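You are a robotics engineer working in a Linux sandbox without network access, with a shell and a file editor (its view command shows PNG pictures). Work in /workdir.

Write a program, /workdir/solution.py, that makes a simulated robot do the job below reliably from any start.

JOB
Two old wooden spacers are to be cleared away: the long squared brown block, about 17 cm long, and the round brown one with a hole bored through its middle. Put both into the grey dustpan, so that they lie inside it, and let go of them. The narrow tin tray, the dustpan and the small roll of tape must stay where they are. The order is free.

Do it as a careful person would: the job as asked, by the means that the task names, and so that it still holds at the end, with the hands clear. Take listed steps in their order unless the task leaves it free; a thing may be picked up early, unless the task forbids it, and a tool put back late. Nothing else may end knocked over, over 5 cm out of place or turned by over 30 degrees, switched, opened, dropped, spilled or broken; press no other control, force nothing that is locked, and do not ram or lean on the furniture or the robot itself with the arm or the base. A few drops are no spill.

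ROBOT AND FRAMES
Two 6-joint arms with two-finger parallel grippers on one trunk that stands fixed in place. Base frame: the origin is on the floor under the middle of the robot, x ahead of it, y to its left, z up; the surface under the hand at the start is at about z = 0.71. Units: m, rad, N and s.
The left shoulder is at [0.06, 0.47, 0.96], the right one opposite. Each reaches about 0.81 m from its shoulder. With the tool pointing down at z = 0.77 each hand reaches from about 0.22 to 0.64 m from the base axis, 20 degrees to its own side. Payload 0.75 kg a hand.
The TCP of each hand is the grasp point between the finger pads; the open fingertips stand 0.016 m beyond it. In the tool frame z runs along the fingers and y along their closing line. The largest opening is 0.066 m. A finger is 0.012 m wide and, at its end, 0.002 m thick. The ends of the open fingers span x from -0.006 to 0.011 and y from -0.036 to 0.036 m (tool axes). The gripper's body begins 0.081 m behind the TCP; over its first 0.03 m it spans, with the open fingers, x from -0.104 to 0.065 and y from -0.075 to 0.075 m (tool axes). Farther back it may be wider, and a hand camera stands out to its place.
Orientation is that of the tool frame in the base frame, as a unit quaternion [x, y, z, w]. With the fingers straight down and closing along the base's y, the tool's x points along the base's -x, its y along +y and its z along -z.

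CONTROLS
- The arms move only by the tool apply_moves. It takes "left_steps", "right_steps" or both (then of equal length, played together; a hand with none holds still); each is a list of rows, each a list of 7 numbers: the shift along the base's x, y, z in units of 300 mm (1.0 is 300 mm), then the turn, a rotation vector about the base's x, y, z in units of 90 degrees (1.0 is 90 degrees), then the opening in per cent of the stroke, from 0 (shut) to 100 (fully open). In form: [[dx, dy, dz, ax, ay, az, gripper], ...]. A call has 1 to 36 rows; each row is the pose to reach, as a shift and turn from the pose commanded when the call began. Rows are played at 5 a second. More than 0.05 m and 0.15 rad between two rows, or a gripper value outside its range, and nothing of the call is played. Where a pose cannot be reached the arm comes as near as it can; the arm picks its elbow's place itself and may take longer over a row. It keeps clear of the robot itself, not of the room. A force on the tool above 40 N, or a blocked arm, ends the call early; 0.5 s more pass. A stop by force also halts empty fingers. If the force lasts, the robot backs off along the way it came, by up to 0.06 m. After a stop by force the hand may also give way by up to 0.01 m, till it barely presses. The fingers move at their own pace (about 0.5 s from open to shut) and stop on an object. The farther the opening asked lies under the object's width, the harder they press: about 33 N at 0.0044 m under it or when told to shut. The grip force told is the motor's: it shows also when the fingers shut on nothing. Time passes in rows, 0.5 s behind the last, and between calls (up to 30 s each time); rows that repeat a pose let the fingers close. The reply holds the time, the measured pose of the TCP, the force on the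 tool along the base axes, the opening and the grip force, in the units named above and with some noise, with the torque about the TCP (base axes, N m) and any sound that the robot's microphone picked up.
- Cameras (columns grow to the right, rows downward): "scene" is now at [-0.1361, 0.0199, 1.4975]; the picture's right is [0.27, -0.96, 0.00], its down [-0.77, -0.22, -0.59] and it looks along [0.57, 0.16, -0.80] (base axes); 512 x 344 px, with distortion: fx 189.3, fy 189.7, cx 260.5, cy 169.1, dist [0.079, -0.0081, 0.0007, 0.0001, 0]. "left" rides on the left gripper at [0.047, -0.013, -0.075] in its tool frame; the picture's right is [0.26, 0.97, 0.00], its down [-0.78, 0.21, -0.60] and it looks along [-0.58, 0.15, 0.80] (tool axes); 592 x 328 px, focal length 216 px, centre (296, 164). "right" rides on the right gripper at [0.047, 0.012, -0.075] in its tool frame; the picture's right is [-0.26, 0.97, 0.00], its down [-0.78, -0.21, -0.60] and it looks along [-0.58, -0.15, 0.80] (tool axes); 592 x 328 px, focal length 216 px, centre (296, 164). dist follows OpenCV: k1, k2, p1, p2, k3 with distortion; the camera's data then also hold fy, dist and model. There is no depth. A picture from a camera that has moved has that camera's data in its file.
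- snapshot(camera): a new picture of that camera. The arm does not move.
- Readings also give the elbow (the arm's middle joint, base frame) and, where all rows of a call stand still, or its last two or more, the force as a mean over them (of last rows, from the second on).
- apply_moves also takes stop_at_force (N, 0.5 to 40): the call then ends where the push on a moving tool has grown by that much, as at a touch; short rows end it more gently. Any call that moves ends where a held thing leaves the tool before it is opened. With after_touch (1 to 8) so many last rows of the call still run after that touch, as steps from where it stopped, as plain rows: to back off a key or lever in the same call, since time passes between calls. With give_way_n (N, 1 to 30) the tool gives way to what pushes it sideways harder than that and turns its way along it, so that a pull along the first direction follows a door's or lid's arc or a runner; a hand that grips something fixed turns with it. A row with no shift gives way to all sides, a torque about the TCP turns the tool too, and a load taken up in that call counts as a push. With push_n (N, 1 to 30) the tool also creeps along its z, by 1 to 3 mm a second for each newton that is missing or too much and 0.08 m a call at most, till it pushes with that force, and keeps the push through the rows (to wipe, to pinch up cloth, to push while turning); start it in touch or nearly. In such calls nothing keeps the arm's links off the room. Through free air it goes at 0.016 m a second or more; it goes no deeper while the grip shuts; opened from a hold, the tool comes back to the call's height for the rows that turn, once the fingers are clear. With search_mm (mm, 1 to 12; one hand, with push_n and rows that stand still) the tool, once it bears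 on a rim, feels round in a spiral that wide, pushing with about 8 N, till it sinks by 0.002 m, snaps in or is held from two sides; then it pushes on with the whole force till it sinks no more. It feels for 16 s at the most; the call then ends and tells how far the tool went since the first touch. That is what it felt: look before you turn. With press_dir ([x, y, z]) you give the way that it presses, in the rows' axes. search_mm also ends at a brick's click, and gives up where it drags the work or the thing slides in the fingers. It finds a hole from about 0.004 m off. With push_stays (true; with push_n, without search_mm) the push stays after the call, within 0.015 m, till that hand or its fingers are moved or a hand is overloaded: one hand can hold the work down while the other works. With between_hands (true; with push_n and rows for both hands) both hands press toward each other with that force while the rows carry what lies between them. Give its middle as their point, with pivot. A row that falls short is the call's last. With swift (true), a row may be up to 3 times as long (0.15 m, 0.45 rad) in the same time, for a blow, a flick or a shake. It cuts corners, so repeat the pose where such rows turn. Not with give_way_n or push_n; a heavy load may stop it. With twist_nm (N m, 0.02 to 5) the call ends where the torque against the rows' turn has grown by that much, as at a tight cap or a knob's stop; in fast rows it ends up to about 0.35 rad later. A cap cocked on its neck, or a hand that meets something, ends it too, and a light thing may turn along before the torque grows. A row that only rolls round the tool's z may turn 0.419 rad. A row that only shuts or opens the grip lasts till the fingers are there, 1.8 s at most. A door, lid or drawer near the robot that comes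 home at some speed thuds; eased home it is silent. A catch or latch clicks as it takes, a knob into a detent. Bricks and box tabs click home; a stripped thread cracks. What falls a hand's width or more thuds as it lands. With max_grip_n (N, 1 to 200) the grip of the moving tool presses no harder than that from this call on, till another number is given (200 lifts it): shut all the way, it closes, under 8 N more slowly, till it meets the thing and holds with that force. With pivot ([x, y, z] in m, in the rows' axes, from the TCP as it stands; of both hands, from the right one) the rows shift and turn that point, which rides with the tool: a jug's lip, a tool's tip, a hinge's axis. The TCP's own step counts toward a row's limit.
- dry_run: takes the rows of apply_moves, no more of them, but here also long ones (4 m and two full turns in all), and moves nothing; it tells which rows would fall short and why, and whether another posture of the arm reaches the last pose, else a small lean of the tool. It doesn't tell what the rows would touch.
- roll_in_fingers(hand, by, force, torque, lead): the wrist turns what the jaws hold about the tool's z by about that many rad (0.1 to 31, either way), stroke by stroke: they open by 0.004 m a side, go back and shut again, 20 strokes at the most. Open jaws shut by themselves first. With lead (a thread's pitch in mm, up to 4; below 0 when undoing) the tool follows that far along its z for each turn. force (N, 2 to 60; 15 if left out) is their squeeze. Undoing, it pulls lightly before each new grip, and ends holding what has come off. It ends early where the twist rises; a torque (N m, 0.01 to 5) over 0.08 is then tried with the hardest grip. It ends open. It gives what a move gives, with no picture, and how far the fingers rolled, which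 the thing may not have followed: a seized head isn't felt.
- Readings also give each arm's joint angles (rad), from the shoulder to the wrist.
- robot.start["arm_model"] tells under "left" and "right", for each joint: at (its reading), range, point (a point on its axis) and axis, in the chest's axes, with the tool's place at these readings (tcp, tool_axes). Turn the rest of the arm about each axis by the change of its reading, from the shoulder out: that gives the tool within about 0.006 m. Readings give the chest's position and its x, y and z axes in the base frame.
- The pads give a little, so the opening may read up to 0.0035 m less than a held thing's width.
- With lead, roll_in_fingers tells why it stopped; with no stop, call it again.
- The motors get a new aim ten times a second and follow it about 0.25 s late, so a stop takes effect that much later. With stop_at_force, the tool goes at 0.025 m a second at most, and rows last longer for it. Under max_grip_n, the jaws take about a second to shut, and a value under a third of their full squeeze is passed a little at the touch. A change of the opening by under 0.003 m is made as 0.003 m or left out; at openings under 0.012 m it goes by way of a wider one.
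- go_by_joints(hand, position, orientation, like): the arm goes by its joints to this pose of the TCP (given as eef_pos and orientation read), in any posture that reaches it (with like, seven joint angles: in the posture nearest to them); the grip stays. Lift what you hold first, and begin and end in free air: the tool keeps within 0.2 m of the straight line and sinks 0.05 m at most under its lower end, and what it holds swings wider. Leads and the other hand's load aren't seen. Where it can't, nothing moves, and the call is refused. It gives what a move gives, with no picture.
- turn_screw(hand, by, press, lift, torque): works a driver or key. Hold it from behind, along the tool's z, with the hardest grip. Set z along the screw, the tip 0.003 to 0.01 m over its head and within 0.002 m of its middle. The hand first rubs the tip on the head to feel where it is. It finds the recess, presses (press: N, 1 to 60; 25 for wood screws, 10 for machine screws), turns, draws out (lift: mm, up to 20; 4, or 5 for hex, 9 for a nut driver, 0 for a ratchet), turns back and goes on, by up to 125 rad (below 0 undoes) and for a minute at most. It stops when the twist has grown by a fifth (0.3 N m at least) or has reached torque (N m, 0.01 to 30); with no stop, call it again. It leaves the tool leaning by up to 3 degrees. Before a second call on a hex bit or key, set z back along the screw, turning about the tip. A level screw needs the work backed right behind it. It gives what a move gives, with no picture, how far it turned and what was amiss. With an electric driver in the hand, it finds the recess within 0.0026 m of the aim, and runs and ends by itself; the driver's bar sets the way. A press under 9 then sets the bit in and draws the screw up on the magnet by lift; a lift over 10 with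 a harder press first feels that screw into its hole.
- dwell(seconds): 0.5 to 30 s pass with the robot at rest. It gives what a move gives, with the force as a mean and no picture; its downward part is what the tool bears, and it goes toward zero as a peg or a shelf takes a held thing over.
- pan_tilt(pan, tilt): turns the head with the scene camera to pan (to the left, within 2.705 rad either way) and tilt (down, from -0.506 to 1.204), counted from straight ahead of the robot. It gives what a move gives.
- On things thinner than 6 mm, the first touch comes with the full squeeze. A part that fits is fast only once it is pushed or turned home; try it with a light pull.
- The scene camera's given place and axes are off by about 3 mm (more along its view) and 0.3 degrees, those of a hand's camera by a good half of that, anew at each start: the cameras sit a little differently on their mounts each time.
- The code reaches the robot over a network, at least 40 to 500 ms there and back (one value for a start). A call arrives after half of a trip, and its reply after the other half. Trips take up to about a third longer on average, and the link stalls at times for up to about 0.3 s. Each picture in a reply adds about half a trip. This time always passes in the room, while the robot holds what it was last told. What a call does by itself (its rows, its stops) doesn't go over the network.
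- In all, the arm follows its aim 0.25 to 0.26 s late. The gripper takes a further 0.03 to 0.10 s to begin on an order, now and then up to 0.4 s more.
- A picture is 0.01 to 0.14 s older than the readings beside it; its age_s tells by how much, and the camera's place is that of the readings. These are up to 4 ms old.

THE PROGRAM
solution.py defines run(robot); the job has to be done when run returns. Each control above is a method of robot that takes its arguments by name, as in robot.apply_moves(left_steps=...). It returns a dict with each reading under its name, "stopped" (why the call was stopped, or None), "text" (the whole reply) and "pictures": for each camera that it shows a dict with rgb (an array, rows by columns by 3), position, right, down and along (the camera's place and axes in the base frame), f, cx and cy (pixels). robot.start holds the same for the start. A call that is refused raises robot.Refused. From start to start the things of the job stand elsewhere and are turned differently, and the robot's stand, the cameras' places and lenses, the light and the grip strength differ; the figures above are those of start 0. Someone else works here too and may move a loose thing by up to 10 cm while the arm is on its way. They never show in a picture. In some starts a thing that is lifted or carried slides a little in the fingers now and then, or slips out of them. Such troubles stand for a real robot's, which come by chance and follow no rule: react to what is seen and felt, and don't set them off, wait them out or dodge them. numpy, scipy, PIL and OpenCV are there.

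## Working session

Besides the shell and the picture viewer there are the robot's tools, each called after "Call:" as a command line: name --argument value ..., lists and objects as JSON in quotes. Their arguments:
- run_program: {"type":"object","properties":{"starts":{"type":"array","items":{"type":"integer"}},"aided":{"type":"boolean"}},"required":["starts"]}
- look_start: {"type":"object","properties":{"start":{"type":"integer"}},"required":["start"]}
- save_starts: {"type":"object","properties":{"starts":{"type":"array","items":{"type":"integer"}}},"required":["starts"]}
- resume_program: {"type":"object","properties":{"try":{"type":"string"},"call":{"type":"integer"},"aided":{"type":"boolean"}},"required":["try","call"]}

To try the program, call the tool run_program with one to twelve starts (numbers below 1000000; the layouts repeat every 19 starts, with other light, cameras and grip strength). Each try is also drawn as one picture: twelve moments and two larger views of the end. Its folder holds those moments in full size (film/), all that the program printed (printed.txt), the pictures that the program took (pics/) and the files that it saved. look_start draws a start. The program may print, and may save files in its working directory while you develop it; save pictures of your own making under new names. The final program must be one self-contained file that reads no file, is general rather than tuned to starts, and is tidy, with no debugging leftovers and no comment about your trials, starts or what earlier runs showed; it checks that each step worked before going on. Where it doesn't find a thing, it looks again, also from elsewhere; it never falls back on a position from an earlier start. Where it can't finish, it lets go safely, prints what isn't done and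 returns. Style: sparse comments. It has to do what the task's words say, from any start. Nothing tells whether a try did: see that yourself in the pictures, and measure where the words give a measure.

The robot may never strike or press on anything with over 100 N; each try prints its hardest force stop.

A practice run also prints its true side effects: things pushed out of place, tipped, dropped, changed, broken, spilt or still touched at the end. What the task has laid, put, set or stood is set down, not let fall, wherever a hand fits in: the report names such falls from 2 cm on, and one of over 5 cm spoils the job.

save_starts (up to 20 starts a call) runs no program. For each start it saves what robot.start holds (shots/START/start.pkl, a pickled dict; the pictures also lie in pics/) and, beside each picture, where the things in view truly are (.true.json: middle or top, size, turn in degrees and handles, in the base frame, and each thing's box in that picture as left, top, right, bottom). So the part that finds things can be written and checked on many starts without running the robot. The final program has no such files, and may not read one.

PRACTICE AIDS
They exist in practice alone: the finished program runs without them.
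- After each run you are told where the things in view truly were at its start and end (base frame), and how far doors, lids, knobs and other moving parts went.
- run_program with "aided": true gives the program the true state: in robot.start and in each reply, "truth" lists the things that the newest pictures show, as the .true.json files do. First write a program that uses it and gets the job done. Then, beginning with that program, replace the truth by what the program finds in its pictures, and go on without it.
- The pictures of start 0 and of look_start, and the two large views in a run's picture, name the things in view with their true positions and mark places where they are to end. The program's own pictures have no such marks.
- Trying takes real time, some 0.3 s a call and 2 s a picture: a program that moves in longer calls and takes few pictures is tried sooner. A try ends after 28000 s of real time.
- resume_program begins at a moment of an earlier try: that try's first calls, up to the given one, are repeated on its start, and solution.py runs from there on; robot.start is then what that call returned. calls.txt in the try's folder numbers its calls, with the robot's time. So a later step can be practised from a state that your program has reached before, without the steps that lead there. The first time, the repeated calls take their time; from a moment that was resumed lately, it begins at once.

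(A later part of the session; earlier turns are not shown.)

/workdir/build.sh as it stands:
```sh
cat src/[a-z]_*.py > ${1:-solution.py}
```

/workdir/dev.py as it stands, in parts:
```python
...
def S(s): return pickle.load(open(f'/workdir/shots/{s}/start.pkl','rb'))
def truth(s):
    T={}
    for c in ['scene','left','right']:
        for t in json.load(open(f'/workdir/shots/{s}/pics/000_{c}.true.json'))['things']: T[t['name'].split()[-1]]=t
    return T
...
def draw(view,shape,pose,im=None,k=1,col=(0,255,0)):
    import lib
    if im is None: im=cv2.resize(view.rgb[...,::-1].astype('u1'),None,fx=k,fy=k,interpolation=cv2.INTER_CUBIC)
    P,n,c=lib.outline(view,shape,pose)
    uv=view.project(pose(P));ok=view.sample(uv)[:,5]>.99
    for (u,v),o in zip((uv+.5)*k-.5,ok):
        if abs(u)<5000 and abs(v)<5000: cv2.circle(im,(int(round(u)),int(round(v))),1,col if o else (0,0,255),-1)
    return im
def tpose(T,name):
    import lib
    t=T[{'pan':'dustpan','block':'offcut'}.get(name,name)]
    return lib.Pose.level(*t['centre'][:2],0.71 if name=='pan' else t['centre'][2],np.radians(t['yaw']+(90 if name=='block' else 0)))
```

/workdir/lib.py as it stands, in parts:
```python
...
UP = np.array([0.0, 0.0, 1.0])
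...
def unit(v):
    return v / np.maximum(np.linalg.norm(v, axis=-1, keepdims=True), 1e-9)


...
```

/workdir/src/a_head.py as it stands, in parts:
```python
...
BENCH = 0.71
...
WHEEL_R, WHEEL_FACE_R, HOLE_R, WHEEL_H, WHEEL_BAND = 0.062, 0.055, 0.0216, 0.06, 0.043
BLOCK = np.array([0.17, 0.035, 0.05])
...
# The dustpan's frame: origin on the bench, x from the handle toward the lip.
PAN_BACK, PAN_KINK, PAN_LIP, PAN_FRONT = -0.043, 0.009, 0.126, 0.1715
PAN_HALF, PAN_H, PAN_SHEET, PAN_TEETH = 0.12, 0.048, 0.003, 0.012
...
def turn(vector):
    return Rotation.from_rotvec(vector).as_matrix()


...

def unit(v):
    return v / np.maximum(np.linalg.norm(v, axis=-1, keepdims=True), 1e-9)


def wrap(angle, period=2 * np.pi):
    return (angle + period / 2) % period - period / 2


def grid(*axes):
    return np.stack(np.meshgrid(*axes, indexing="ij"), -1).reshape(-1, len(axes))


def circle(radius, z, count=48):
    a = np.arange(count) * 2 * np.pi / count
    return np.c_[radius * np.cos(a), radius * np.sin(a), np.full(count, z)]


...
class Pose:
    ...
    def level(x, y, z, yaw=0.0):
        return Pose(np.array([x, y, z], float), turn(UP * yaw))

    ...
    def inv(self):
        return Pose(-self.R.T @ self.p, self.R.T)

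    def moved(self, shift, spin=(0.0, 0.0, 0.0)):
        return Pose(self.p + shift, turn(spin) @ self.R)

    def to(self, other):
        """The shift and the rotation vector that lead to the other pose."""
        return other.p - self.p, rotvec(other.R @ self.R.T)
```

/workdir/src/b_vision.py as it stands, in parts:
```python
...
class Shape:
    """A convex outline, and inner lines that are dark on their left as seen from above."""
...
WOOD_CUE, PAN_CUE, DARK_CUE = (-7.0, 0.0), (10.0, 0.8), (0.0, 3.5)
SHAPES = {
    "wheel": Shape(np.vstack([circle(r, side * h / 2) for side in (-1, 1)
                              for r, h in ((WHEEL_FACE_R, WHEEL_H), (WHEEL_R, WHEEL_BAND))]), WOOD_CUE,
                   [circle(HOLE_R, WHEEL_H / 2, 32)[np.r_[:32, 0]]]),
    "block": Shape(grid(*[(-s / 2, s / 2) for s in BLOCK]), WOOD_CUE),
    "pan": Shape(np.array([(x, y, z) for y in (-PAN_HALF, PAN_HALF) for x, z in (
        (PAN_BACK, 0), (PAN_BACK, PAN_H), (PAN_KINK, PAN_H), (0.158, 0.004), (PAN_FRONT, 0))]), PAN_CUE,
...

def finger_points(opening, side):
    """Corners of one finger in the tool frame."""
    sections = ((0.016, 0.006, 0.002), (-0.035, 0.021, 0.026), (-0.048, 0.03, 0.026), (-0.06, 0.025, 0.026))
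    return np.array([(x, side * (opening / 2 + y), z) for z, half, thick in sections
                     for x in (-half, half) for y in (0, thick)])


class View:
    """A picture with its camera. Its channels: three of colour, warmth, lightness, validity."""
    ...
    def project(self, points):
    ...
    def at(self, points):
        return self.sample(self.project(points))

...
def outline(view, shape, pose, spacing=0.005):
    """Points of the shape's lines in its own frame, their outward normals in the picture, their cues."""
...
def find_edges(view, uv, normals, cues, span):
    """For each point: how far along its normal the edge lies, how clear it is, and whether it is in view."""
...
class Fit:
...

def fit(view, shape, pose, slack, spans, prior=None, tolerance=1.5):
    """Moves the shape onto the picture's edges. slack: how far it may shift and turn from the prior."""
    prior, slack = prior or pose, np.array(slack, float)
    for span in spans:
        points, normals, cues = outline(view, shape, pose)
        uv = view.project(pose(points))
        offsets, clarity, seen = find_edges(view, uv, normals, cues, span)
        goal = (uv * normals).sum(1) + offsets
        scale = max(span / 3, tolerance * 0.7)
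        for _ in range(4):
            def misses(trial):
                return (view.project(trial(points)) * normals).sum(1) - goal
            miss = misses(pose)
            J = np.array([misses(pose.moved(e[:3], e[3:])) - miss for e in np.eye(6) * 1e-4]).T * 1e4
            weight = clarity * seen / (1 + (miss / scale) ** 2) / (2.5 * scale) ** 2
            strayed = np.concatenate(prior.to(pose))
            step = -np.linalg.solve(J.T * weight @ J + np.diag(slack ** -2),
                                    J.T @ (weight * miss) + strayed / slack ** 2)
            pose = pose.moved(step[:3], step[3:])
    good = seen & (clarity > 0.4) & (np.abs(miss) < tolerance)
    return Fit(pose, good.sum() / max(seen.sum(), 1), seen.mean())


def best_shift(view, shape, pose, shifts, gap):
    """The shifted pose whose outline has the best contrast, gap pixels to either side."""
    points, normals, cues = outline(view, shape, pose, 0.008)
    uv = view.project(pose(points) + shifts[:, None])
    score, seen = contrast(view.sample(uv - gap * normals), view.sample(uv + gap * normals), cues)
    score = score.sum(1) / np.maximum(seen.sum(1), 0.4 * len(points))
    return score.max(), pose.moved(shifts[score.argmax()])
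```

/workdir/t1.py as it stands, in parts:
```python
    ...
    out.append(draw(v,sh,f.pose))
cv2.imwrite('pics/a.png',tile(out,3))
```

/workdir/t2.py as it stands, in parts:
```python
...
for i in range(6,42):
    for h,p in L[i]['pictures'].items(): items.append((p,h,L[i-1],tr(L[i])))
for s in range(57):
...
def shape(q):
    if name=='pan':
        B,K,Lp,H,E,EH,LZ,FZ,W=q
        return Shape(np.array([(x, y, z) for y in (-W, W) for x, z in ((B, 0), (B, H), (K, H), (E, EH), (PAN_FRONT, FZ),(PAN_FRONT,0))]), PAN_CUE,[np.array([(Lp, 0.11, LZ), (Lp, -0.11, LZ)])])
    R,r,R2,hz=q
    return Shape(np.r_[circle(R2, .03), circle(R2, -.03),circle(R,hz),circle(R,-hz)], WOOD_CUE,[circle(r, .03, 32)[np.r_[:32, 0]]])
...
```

```bash
cd /workdir; cat $(ls -d runs/* | tail -1)/printed.txt | cut -c1-260 | sed 's/None {}//; s/^right//' | tr -s ' '
```

```text
left [0.25 0.5 1. ] err [-2.2 1.2 6.5] [-1.1 0.6 0.1] [7.9, 0.0, 3.3] 4.0
 [ 0.33 -0.2 0.86] err [ 1.8 -1.1 5.9] [ 0.6 -0.5 0. ] [2.5, 1.4, 7.5] 6.2
 [ 0.33 -0.2 0.86] err [ 1.5 -1.3 5.6] [ 0.5 -0.3 0. ] [2.2, 1.3, 6.9] 7.4
 [ 0.33 -0.2 0.82] err [ 1.1 -0.7 6.2] [ 0.6 -0.5 0. ] [2.8, 2.4, 7.3] 9.4
 [ 0.33 -0.2 0.8 ] err [ 1.1 -0.9 6.3] [ 0.6 -0.5 0. ] [3.1, 3.5, 6.8] 10.9
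 [ 0.33 -0.2 0.78] err [ 0.9 -0.8 6.5] [ 0.7 -0.5 0. ] [3.1, 2.9, 6.3] 12.5
 [ 0.33 -0.2 0.77] err [ 0.8 -0.8 6.9] [ 0.5 -0.3 0. ] [1.0, 1.0, 6.3] 13.9
 [ 0.33 -0.2 0.76] err [ 0.9 -0.6 6.2] [ 0.6 -0.5 0. ] [3.0, 2.6, 5.9] 15.3
 [ 0.33 -0.2 0.71] err [-0.5 -2.2 16.3] [ 0.3 -0.5 -0.3] [0.7, 1.0, 0.7] stopped in row 11 (right hand): the force on the tool changed by as much as was asked; the commanded pose now lies on the row's line, as far along as the tool got {'stop_at_force':
 [ 0.33 -0.202 0.726] err [0. 0. 0.1] [0. 0. 0.] [1.5, 0.1, 0.3] 19.4
 [ 0.33 -0.202 0.721] err [0.1 0. 5. ] [ 0.1 -0.1 0. ] [1.4, 1.3, 11.4] 20.7
 [ 0.33 -0.202 0.716] err [ 0.3 0. 10. ] [ 0.1 -0.1 -0.1] [-6.3, -7.3, 23.4] 21.9
 [ 0.33 -0.202 0.711] err [ 0.5 0. 14.9] [ 0.1 -0.2 -0.2] [-7.5, -7.1, 35.6] 23.2
 [ 0.33 -0.2 0.78] err [ -4.9 -5.8 -10.8] [-1.1 1.1 -0.2] [-1.5, -3.2, -11.8] 24.8
 [ 0.33 -0.2 0.86] err [ -1.7 -2.5 -11.1] [-1. 1.1 -0.2] [-1.6, -1.6, -9.3] 26.4
 [ 0.33 -0.02 0.86] err [ 2.1 0.2 -0.5] [ 0.1 -0.3 0.1] [-11.8, -21.5, 0.0] 28.8
 [ 0.33 -0.02 0.86] err [ 2.2 0.4 -0.3] [ 0.2 -0.3 0.2] [-10.6, -19.8, -0.1] 30.0
 [ 0.33 -0.02 0.82] err [3.2 2.4 4.2] [ 0.6 -0.5 0.2] [1.7, 3.8, 5.4] 32.1
 [ 0.33 -0.02 0.8 ] err [3.2 2.3 4.8] [ 0.6 -0.5 0.2] [3.1, 3.7, 4.5] 33.5
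 [ 0.33 -0.02 0.78] err [3.2 2.9 3.9] [ 0.5 -0.5 0.2] [3.2, 3.3, 4.7] 35.1
 [ 0.33 -0.02 0.77] err [3.2 2.9 4.8] [ 0.6 -0.5 0.2] [3.7, 4.6, 5.2] 36.5
 [ 0.33 -0.02 0.76] err [2.9 2.4 3.7] [ 0.6 -0.5 0.2] [3.0, 4.0, 5.3] 37.9
 [ 0.33 -0.02 0.71] err [ 0.4 -1.9 16.5] [-0.3 0. 0.1] [-2.5, -5.5, 1.0] stopped in row 10 (right hand): the force on the tool changed by as much as was asked; the commanded pose now lies on the row's line, as far along as the tool got {'stop_at_force
 [ 0.33 -0.022 0.726] err [-0.8 -1. -0.5] [-0.2 0.2 -0. ] [-5.9, -7.9, 0.5] 41.8
 [ 0.33 -0.022 0.722] err [-0.1 0.3 4.6] [0. 0. 0.] [-1.6, -3.5, 3.8] 43.0
 [ 0.33 -0.022 0.716] err [0.7 0.8 9.6] [ 0.2 -0.2 -0.1] [-6.3, -10.6, 9.0] 44.3
 [ 0.33 -0.022 0.712] err [ 0.9 0.9 14.5] [ 0.2 -0.3 -0.3] [-9.1, -15.9, 16.7] 45.5
 [ 0.33 -0.02 0.78] err [ -1.7 -5.6 -16.6] [-1.7 0.8 -0.2] [1.8, 1.4, -8.4] 47.1
 [ 0.33 -0.02 0.86] err [ -0.1 -2.6 -16.5] [-1.7 0.8 -0.2] [-1.2, -3.7, -9.0] 48.7
 [0.33 0.04 0.86] err [3.4 0.4 4.5] [ 0.3 -0.5 -0.1] [-15.9, -31.8, -2.9] 50.1
 [0.33 0.04 0.86] err [3.4 0.6 4.6] [ 0.3 -0.5 -0.1] [-14.5, -29.0, -2.4] 51.4
 [0.33 0.04 0.82] err [3.6 3.3 9.1] [ 0.8 -0.6 -0.1] [4.9, 6.3, 5.9] 53.4
 [0.33 0.04 0.8 ] err [4. 4. 9.5] [ 0.8 -0.6 -0.1] [3.5, 4.9, 5.2] 54.8
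 [0.33 0.04 0.78] err [3.6 3.9 9.6] [ 0.7 -0.6 -0.1] [2.3, 3.8, 4.2] 56.4
 [0.33 0.04 0.77] err [3.2 3.5 9. ] [ 0.7 -0.6 0. ] [4.3, 6.6, 6.2] 57.8
 [0.33 0.04 0.76] err [3.3 3.5 8.8] [ 0.7 -0.6 0. ] [1.6, 2.9, 5.2] 59.2
 [0.33 0.04 0.71] err [ 1.9 0.5 30.6] [ 0. -0.3 0. ] [-4.3, -9.7, -1.2] stopped in row 7 (right hand): the force on the tool changed by as much as was asked; the commanded pose now lies on the row's line, as far along as the tool got {'stop_at_force': 
 [0.332 0.04 0.741] err [0.1 0.2 0.3] [ 0. -0.1 0. ] [-3.5, -7.0, -2.9] 62.6
 [0.332 0.04 0.736] err [0.7 0.7 5.5] [ 0.1 -0.1 0. ] [-2.8, -5.0, 1.8] 64.2
 [0.332 0.04 0.731] err [ 1.3 3.4 10.5] [ 0.8 -0.3 0. ] [-1.0, -0.2, 4.3] 65.4
 [0.332 0.04 0.726] err [ 1.6 4.2 13.8] [ 1.1 -0.5 0. ] [-4.9, -7.7, 5.3] 66.6
 [0.33 0.04 0.78] err [ -1.4 -3.6 -15.9] [-1.3 0.7 -0.1] [-1.0, -2.7, -9.2] 68.0
 [0.33 0.04 0.86] err [ 1.2 1.6 -15.7] [-1.3 0.7 -0.1] [1.8, 2.1, -7.6] 69.6
 [0.33 0.05 0.8 ] err [ 4.1 3.4 12.7] [ 0.8 -0.5 0. ] [-10.5, -21.9, 3.5] 71.2
 [0.33 0. 0.8 ] err [-1.5 1.7 -8.3] [-0.8 0.5 0. ] [13.2, 26.2, -6.2] 72.6
 [0.33 0.06 0.8 ] err [ 4. 3.7 11.6] [ 1. -0.3 0. ] [-16.3, -33.6, 0.3] 74.0
 [0.33 0.01 0.8 ] err [-1.9 0.8 -9.1] [-0.8 0.6 -0.1] [14.4, 27.0, -5.3] 75.4
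 [0.33 0.07 0.8 ] err [ 3.6 2. 11. ] [ 1.1 -0.5 0. ] [-7.5, -17.3, 1.6] 77.1
 [0.33 0.02 0.8 ] err [ -2.2 0.6 -10.2] [-0.8 0.6 -0.1] [15.2, 29.2, -6.3] 78.5
```

```bash
cd /workdir; cat > src/c_arm.py <<'E'

# ---------------------------------------------------------------- the arms' geometry

UPPER_ARM, FOREARM, HAND_LENGTH = 0.306, 0.3, 0.2
SHOULDERS = {"left": np.array([0.06, 0.47, 0.96]), "right": np.array([0.06, -0.47, 0.96])}
DOWN = np.diag([-1.0, 1.0, -1.0])


def dot(a, b):
    return (a * b).sum(-1)


def posture(hand, p, R):
    """The wrist's distance from the shoulder and the six joint angles, elbow up, for any number of tool poses."""
    fingers, closing = R[..., 2], R[..., 1]
    wrist = p - HAND_LENGTH * fingers - SHOULDERS[hand]
    reach = np.linalg.norm(wrist, axis=-1)
    d = np.clip(reach, 0.05, UPPER_ARM + FOREARM)
    rise = np.arcsin(wrist[..., 2] / reach)
    upper = rise + np.arccos(np.clip((UPPER_ARM ** 2 + d * d - FOREARM ** 2) / (2 * UPPER_ARM * d), -1, 1))
    lower = rise - np.arccos(np.clip((FOREARM ** 2 + d * d - UPPER_ARM ** 2) / (2 * FOREARM * d), -1, 1))
    outward = unit(wrist * [1, 1, 0])
    forearm = outward * np.cos(lower)[..., None] + UP * np.sin(lower)[..., None]
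    hinge, elbow_hinge = unit(np.cross(forearm, fingers)), np.cross(UP, outward)
    return reach, np.stack([
        np.arctan2(wrist[..., 1], wrist[..., 0]), upper, upper - lower,
        np.arctan2(dot(np.cross(elbow_hinge, hinge), forearm), dot(elbow_hinge, hinge)),
        np.arccos(np.clip(dot(forearm, fingers), -1, 1)),
        np.arctan2(dot(np.cross(hinge, closing), fingers), dot(hinge, closing))], -1)

E
sh build.sh lib.py; python3 - <<'E'
from dev import *
from lib import *
np.set_printoptions(precision=3,suppress=True,linewidth=200)
L=pickle.load(open('runs/008_start15/log.pkl','rb'))
qp=None
for i,(h,p,R,r) in enumerate(L):
    d,qc=posture(h,p,R);dm,qm=posture(h,np.array(r[h+'_eef_pos']),Rot.from_quat(r[h+'_orientation']).as_matrix())
    if not r['stopped'] and i in (0,1,3,4,6,13,14,15,17,19,27,28,29,31,33,41,42,43,44,45,46,47): print(i,'%.3f'%dm,((qm-qc)*1000).round().astype(int),'moved',((qm-qp)*1000).round().astype(int) if qp is not None else '',qm-np.array(r[h+'_joint angles'])[[0,1,3,4,5,6]]*[1,-1,1,1,1,-1])
    qp=qm
E
```

```text
0 0.313 [ 27   1 -21 -18  36  27] moved  [ 0.368  1.373 -0.197 -0.037  0.001 -0.003]
1 0.394 [-6 17  2  2  2 -7] moved [ 596 -795 -331   20 -490  594] [ 0.001  1.376 -0.195 -0.001 -0.     1.555]
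3 0.385 [-4 19  5  2  1 -5] moved [   2  -79   39    0 -121    2] [-0.001  1.375 -0.196 -0.001  0.001  1.558]
4 0.382 [-4 20  7  2  1 -6] moved [  0 -45  13   0 -58  -1] [-0.001  1.377 -0.195 -0.001  0.001  1.557]
6 0.380 [-4 22  7  2  5 -5] moved [  1 -26  -1  -2 -21   2] [-0.     1.375 -0.198 -0.001  0.002  1.558]
13 0.380 [ -2 -24  10   0  -5   2] moved [  1 111  -5   5 158 -10] [ 0.002  1.376 -0.197 -0.002  0.001  1.572]
14 0.394 [ -2 -28   1   2  -3   1] moved [ -1 173 -62   2 233  -2] [-0.001  1.376 -0.196 -0.     0.     1.57 ]
15 0.534 [-2 -2 -1 -4 -5 -2] moved [ 246 -405 -743   -6  306  242] [ 0.001  1.376 -0.194 -0.002 -0.001  2.053]
17 0.530 [ -2   2 -11  -2   1  -6] moved [  0 -51  31   1 -88   0] [ 0.     1.375 -0.197  0.    -0.001  2.05 ]
19 0.527 [ -1   0 -14  -3   3  -4] moved [  1 -38   3  -1 -40   2] [ 0.001  1.375 -0.196 -0.001  0.002  2.051]
27 0.526 [ -1 -34  -4  -4   3   4] moved [ -1  70  -2   4 106  -3] [-0.001  1.376 -0.195 -0.001 -0.     2.068]
28 0.536 [ -1 -37 -10  -4   6   4] moved [  0 117 -68   0 184   0] [-0.001  1.376 -0.194 -0.001 -0.001  2.067]
29 0.587 [ -3   2 -12  -4   4  -1] moved [  51 -207 -466   -1  216   48] [ 0.     1.379 -0.187 -0.002 -0.007  2.163]
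31 0.582 [ -2   3 -26  -2  11   0] moved [  1 -33  55   2 -96   1] [-0.     1.375 -0.196 -0.     0.001  2.168]
33 0.580 [ -1   3 -28  -3  15   2] moved [  1 -27  15  -1 -40   1] [ 0.001  1.378 -0.193 -0.001 -0.     2.17 ]
41 0.578 [ -1 -32  -9   0   2   1] moved [ 0 43  1  4 91  0] [-0.001  1.378 -0.191 -0.002 -0.004  2.169]
42 0.590 [ -1 -58 -60   0  27   1] moved [   0   63 -148    0  211    0] [-0.001  1.378 -0.192 -0.002 -0.003  2.169]
43 0.590 [ -3   3 -37  -1  24  -3] moved [  5 -53   2  -1 -96   3] [ 0.002  1.376 -0.195 -0.003 -0.001  2.176]
44 0.547 [  4 -28 -26   0  13   4] moved [ -35  181  429    1 -216  -35] [ 0.001  1.377 -0.195 -0.002 -0.001  2.104]
45 0.598 [ -4  -3 -44   3  23  -4] moved [  42 -255 -574    3  283   42] [-0.     1.376 -0.196  0.001  0.     2.189]
46 0.555 [  3 -27 -21   2  11   4] moved [ -34  222  511   -1 -253  -33] [ 0.     1.374 -0.195  0.     0.     2.124]
47 0.605 [-4 20  4  2 -5 -4] moved [  41 -324 -713    0  351   40] [-0.     1.385 -0.175 -0.    -0.011  2.206]
```

```bash
cd /workdir; python3 - <<'E'
s=open('src/b_vision.py').read()
s=s.replace('''    "block": Shape(grid(*[(-s / 2, s / 2) for s in BLOCK]), WOOD_CUE),
''','''    "block": Shape(box(BLOCK), WOOD_CUE),
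''')
a=s.index('def fit(');b=s.index('def best_shift')
s=s[:a]+'''def fit(view, shape, pose, slack, spans, prior=None, pivot=None, tolerance=1.5):
    """Moves the shape onto the picture's edges. slack: how far it may shift and turn about pivot from the prior."""
    prior, slack = prior or pose, np.array(slack, float)
    lever = Pose(np.zeros(3) if pivot is None else prior.inv()(pivot), np.eye(3))
    prior, state = prior @ lever, pose @ lever
    for span in spans:
        points, normals, cues = outline(view, shape, state @ lever.inv())
        points = points - lever.p
        uv = view.project(state(points))
        offsets, clarity, seen = find_edges(view, uv, normals, cues, span)
        goal = dot(uv, normals) + offsets
        scale = max(span / 3, tolerance * 0.7)
        for _ in range(4):
            miss, *nudged = (dot(view.project(state.moved(e[:3], e[3:])(points)), normals) - goal
                             for e in np.eye(7, 6, -1) * 1e-4)
            J = (np.array(nudged) - miss).T * 1e4
            weight = clarity * seen / (1 + (miss / scale) ** 2) / (2.5 * scale) ** 2
            step = -np.linalg.solve(J.T * weight @ J + np.diag(slack ** -2),
                                    J.T @ (weight * miss) + np.concatenate(prior.to(state)) / slack ** 2)
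            state = state.moved(step[:3], step[3:])
    good = seen & (clarity > 0.4) & (np.abs(miss) < tolerance)
    return Fit(state @ lever.inv(), good.sum() / max(seen.sum(), 1), seen.mean())


'''+s[b:]
s+='''
FLAT_SLACK = (0.03, 0.03, 1e-4, 1e-4, 1e-4, 0.2)


class Plan:
    """The work area as the head camera shows it from straight above."""
    CELL = 0.005
    XS, YS = np.arange(0.1, 0.95, CELL), np.arange(-0.8, 0.8, CELL)

    def __init__(self, view):
        self.view = view
        self.xy = grid(self.XS, self.YS).reshape(len(self.XS), len(self.YS), 2)
        self.ground = self.layer(BENCH)
        middle = (np.abs(self.xy - [0.45, 0.0]) < [0.17, 0.4]).all(-1) & (self.ground[..., 5] > 0.99)
        tones = self.ground[middle][:, 3:5]
        tones = tones[tones[:, 1] > np.percentile(tones[:, 1], 40)]
        self.warmth, self.light = np.percentile(tones[:, 0], 65), np.median(tones[:, 1])

    def layer(self, z):
        return self.view.at(np.dstack([self.xy, np.full(self.xy.shape[:2], z)]))

    def wood(self, data):
        return np.minimum(np.clip((data[..., 3] - self.warmth - 0.05) / 0.1, 0, 1),
                          np.clip((self.light - data[..., 4] - 0.15) / 0.15, 0, 1)) * data[..., 5]

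    def mean_over(self, values, yaw, xs, half_width):
        """For each cell: the mean over a rectangle of a frame that stands there."""
        a = np.arange(-44, 45) * self.CELL
        local = grid(a, a, [0]) @ turn(UP * yaw)
        kernel = ((local[:, 0] > xs[0]) & (local[:, 0] < xs[1]) & (np.abs(local[:, 1]) < half_width))
        return cv2.filter2D(values, -1, (kernel / kernel.sum()).reshape(89, 89).astype(np.float32))

    def find_pan(self):
        dark = np.clip((self.light - self.ground[..., 4] - 0.25) / 0.3, 0, 1) * self.ground[..., 5]
        cool = np.clip((self.warmth - self.ground[..., 3]) / 0.08, 0, 1) * self.ground[..., 5]
        cool = np.maximum(cool, self.wood(self.ground)).astype(np.float32)
        dark = dark.astype(np.float32)
        yaws = np.radians(np.arange(0, 360, 6))
        scores = np.array([
            self.mean_over(dark, yaw, (PAN_LIP + 0.006, PAN_FRONT - 0.006), 0.11)
            - 0.5 * self.mean_over(dark, yaw, (PAN_LIP - 0.04, PAN_LIP - 0.006), 0.11)
            - 0.5 * self.mean_over(dark, yaw, (PAN_FRONT + 0.006, PAN_FRONT + 0.025), 0.11)
            + self.mean_over(cool, yaw, (PAN_BACK, PAN_FRONT), 0.11) for yaw in yaws])
        fits = []
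        for _ in range(6):
            k, i, j = np.unravel_index(scores.argmax(), scores.shape)
            start = Pose.level(*self.xy[i, j], BENCH, yaws[k])
            found = fit(self.view, SHAPES["pan"], start, FLAT_SLACK, (5, 4, 3, 2, 2), tolerance=1.0)
            fits.append((found.quality + 0.3 * scores[k, i, j], found))
            scores[np.arange(k - 3, k + 4) % len(yaws), max(i - 8, 0):i + 9, max(j - 8, 0):j + 9] = -1
        best = max(fits, key=lambda f: f[0])[1]
        return best if best.quality > 0.45 and best.seen > 0.7 else None

    def find_wood(self, forms):
        """The best fit among the given forms of a thing, as (form, fit)."""
        woody = self.wood(self.layer(BENCH + 0.035))[::2, ::2] > 0.6
        cells = self.xy[::2, ::2][woody]
        cells = cells[(cells[:, 0] > 0.18) & (cells[:, 0] < 0.8)]
        tiles = np.floor(cells / 0.15)
        starts = []
        for tile in np.unique(tiles, axis=0):
            spots = cells[(tiles == tile).all(1)]
            middle = spots.mean(0)
            shifts = np.pad(spots - middle, ((0, 0), (0, 1)))
            for form in forms:
                poses = [Pose.level(*middle, BENCH + form.size[2] / 2 + 0.002, yaw) for yaw in form.yaws]
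                starts.append((*max((best_shift(self.view, form.shape, pose, shifts, 2.5) for pose in poses),
                                    key=lambda s: s[0]), form))
        best = (0.0, None, None)
        for _, pose, form in sorted(starts, key=lambda s: -s[0])[:6]:
            found = fit(self.view, form.shape, pose, FLAT_SLACK, (4, 3, 2, 2), tolerance=1.0)
            found.quality *= self.wood(self.view.at(found.pose(form.face))).mean()
            best = max(best, (found.quality, form, found), key=lambda b: b[0])
        return best[1:] if best[0] > 0.45 else None

'''
# forms
a=s.index('SHAPES = {');b=s.index('def finger_points')
s=s[:a]+'''PAN_SHAPE = Shape(np.array([(x, y, z) for y in (-PAN_HALF, PAN_HALF) for x, z in (
    (PAN_BACK, 0), (PAN_BACK, PAN_H), (PAN_KINK, PAN_H), (PAN_WALL_END, 0.004), (PAN_FRONT, 0))]), PAN_CUE,
    [np.array([(PAN_LIP, 0.11, 0.005), (PAN_LIP, -0.11, 0.005)])])


@dataclass
class Form:
    """A wooden thing in one of the ways it can lie, about its middle."""
    name: str
    size: np.ndarray
    shape: Shape
    face: np.ndarray
    yaws: np.ndarray
    width: float


def block_form(width, height):
    size = np.array([BLOCK[0], width, height])
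    face = grid(np.linspace(-0.07, 0.07, 9), np.array([-0.25, 0.25]) * width, [height / 2])
    return Form("block", size, Shape(box(size), WOOD_CUE), face, np.radians(np.arange(0, 180, 12)), width)


def wheel_form():
    rings = [circle(radius, side * height / 2) for side in (-1, 1)
             for radius, height in ((WHEEL_FACE_R, WHEEL_H), (WHEEL_R, WHEEL_BAND))]
    hole = circle(HOLE_R, WHEEL_H / 2, 32)[np.r_[:32, 0]]
    return Form("wheel", np.array([2 * WHEEL_R, 2 * WHEEL_R, WHEEL_H]), Shape(np.vstack(rings), WOOD_CUE, [hole]),
                circle(0.04, WHEEL_H / 2, 16), np.zeros(1), 0.043)


FORMS = {"block": [block_form(BLOCK[1], BLOCK[2]), block_form(BLOCK[2], BLOCK[1])], "wheel": [wheel_form()]}


'''+s[b:]
s=s.replace('SHAPES["pan"]','PAN_SHAPE').replace('class Plan:','class TopView:')
open('src/b_vision.py','w').write(s)
s=open('src/a_head.py').read()
s=s.replace("PAN_BACK, PAN_KINK, PAN_LIP, PAN_FRONT = -0.043, 0.009, 0.126, 0.1715","PAN_BACK, PAN_KINK, PAN_LIP, PAN_WALL_END, PAN_FRONT = -0.043, 0.009, 0.126, 0.158, 0.1715")
s=s.replace("def circle(",'''def box(size):
    return grid(*[(-s / 2, s / 2) for s in size])


def circle(''').replace("def unit(v):",'''def dot(a, b):
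    return (a * b).sum(-1)


def unit(v):''')
open('src/a_head.py','w').write(s)
s=open('src/c_arm.py').read()
s=s.replace('''def dot(a, b):
    return (a * b).sum(-1)


''','')
open('src/c_arm.py','w').write(s)
E
sh build.sh lib.py; cat > t3.py <<'E'
from dev import *
from lib import *
import time
np.set_printoptions(precision=1,suppress=True,linewidth=200)
E={k:[] for k in('pan','block','wheel')};out=[];t0=time.time()
for s in range(57):
    v=View(S(s)['pictures']['scene']);T=truth(s);tv=TopView(v)
    res={'pan':(None,tv.find_pan()),'block':tv.find_wood(FORMS['block']),'wheel':tv.find_wood(FORMS['wheel'])}
    bad=False;im=None
    for k,r in res.items():
        if r is None or r[1] is None: print(s,k,'none');bad=True;continue
        f=r[1];t=tpose(T,k);e=np.r_[(f.pose.p-t.p)[:2]*1000,0 if k=='wheel' else np.degrees(wrap(f.pose.yaw-t.yaw,np.pi if k=='block' else 2*np.pi)),f.quality*100]
        im=draw(v,r[0].shape if r[0] else PAN_SHAPE,f.pose,im,2)
        if abs(e[:2]).max()>15 or abs(e[2])>4 or f.quality<.6 or (k=='block' and r[0].width>.04): print(s,k,e,r[0].width if r[0] else '');bad=True
        if abs(e[:2]).max()<30: E[k].append(e)
    if bad: out.append(cv2.putText((im if im is not None else cv2.resize(v.rgb[...,::-1].astype('u1'),None,fx=2,fy=2))[130:480,230:830].copy(),str(s),(5,20),0,.7,(0,0,255),2))
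for k in E: print(k,len(E[k]),np.mean(E[k],0),np.std(E[k],0),np.abs(E[k]).max(0))
print(time.time()-t0)
if out: cv2.imwrite('pics/a.png',tile(out[:12],3))
E
python3 t3.py
```

```text
0 block [ 7.8  0.4 -0.9 86.3] 0.05
5 block [ 7.2  0.6 -0.3 85.3] 0.05
7 block [15.3 -1.4 -0.7 79.4] 0.05
9 block [ 4.6 -5.7 -1.5 90.2] 0.05
10 block [16.   1.7 -0.3 83.3] 0.05
12 block [20.4 -5.7 -0.8 78.4] 0.05
14 block [ 1.6  3.9 -0.9 86.3] 0.05
16 block [ 7.9  7.7  0.4 90.2] 0.05
17 block [15.1 -5.6 -0.4 87.3] 0.05
21 block [ 4.1 -9.2 -1.1 80.4] 0.05
23 block [10.3 -4.3 -0.3 86.3] 0.05
24 block [-2.3  5.1 -1.2 82.4] 0.05
25 block [ 9.3  7.4 -0.1 86.4] 0.05
28 block [14.8  0.3 -0.6 75.5] 0.05
29 block [ 7.2  1.2 -1.  74.5] 0.05
35 block [ 4.3 10.3 -0.2 89.2] 0.05
36 block [11.5 11.5 -0.  79.6] 0.05
38 block [ 2.8  1.4 -0.5 87.3] 0.05
42 block [ 7.7  4.5 -0.5 88.1] 0.05
43 block [ 8.5  2.7 -1.3 85.3] 0.05
44 block [ 4.9  0.7 -0.6 86.3] 0.05
46 block [ 6.8  6.1 -0.7 79.4] 0.05
47 block [ 6.6 -0.8 -1.7 87.3] 0.05
48 block [ 4.9 -7.6 -1.1 77.5] 0.05
50 block [-4.1  9.5 -0.9 81.4] 0.05
52 block [15.2 -5.  -1.  87. ] 0.05
54 block [ 9.8  3.  -0.7 82.4] 0.05
55 block [22.2 -0.5 -0.4 89.2] 0.05
pan 57 [-1.3 -0.3  0.  88.1] [4.6 3.8 0.5 9.4] [10.8  8.6  1.  99.2]
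block 57 [ 4.9  1.4 -0.8 88.9] [6.2 4.7 0.4 7.2] [ 22.2  12.2   1.7 100. ]
wheel 57 [-2.6 -1.8  0.  98.4] [4.5 3.6 0.  5. ] [ 12.6  10.3   0.  100. ]
344.053658246994
```

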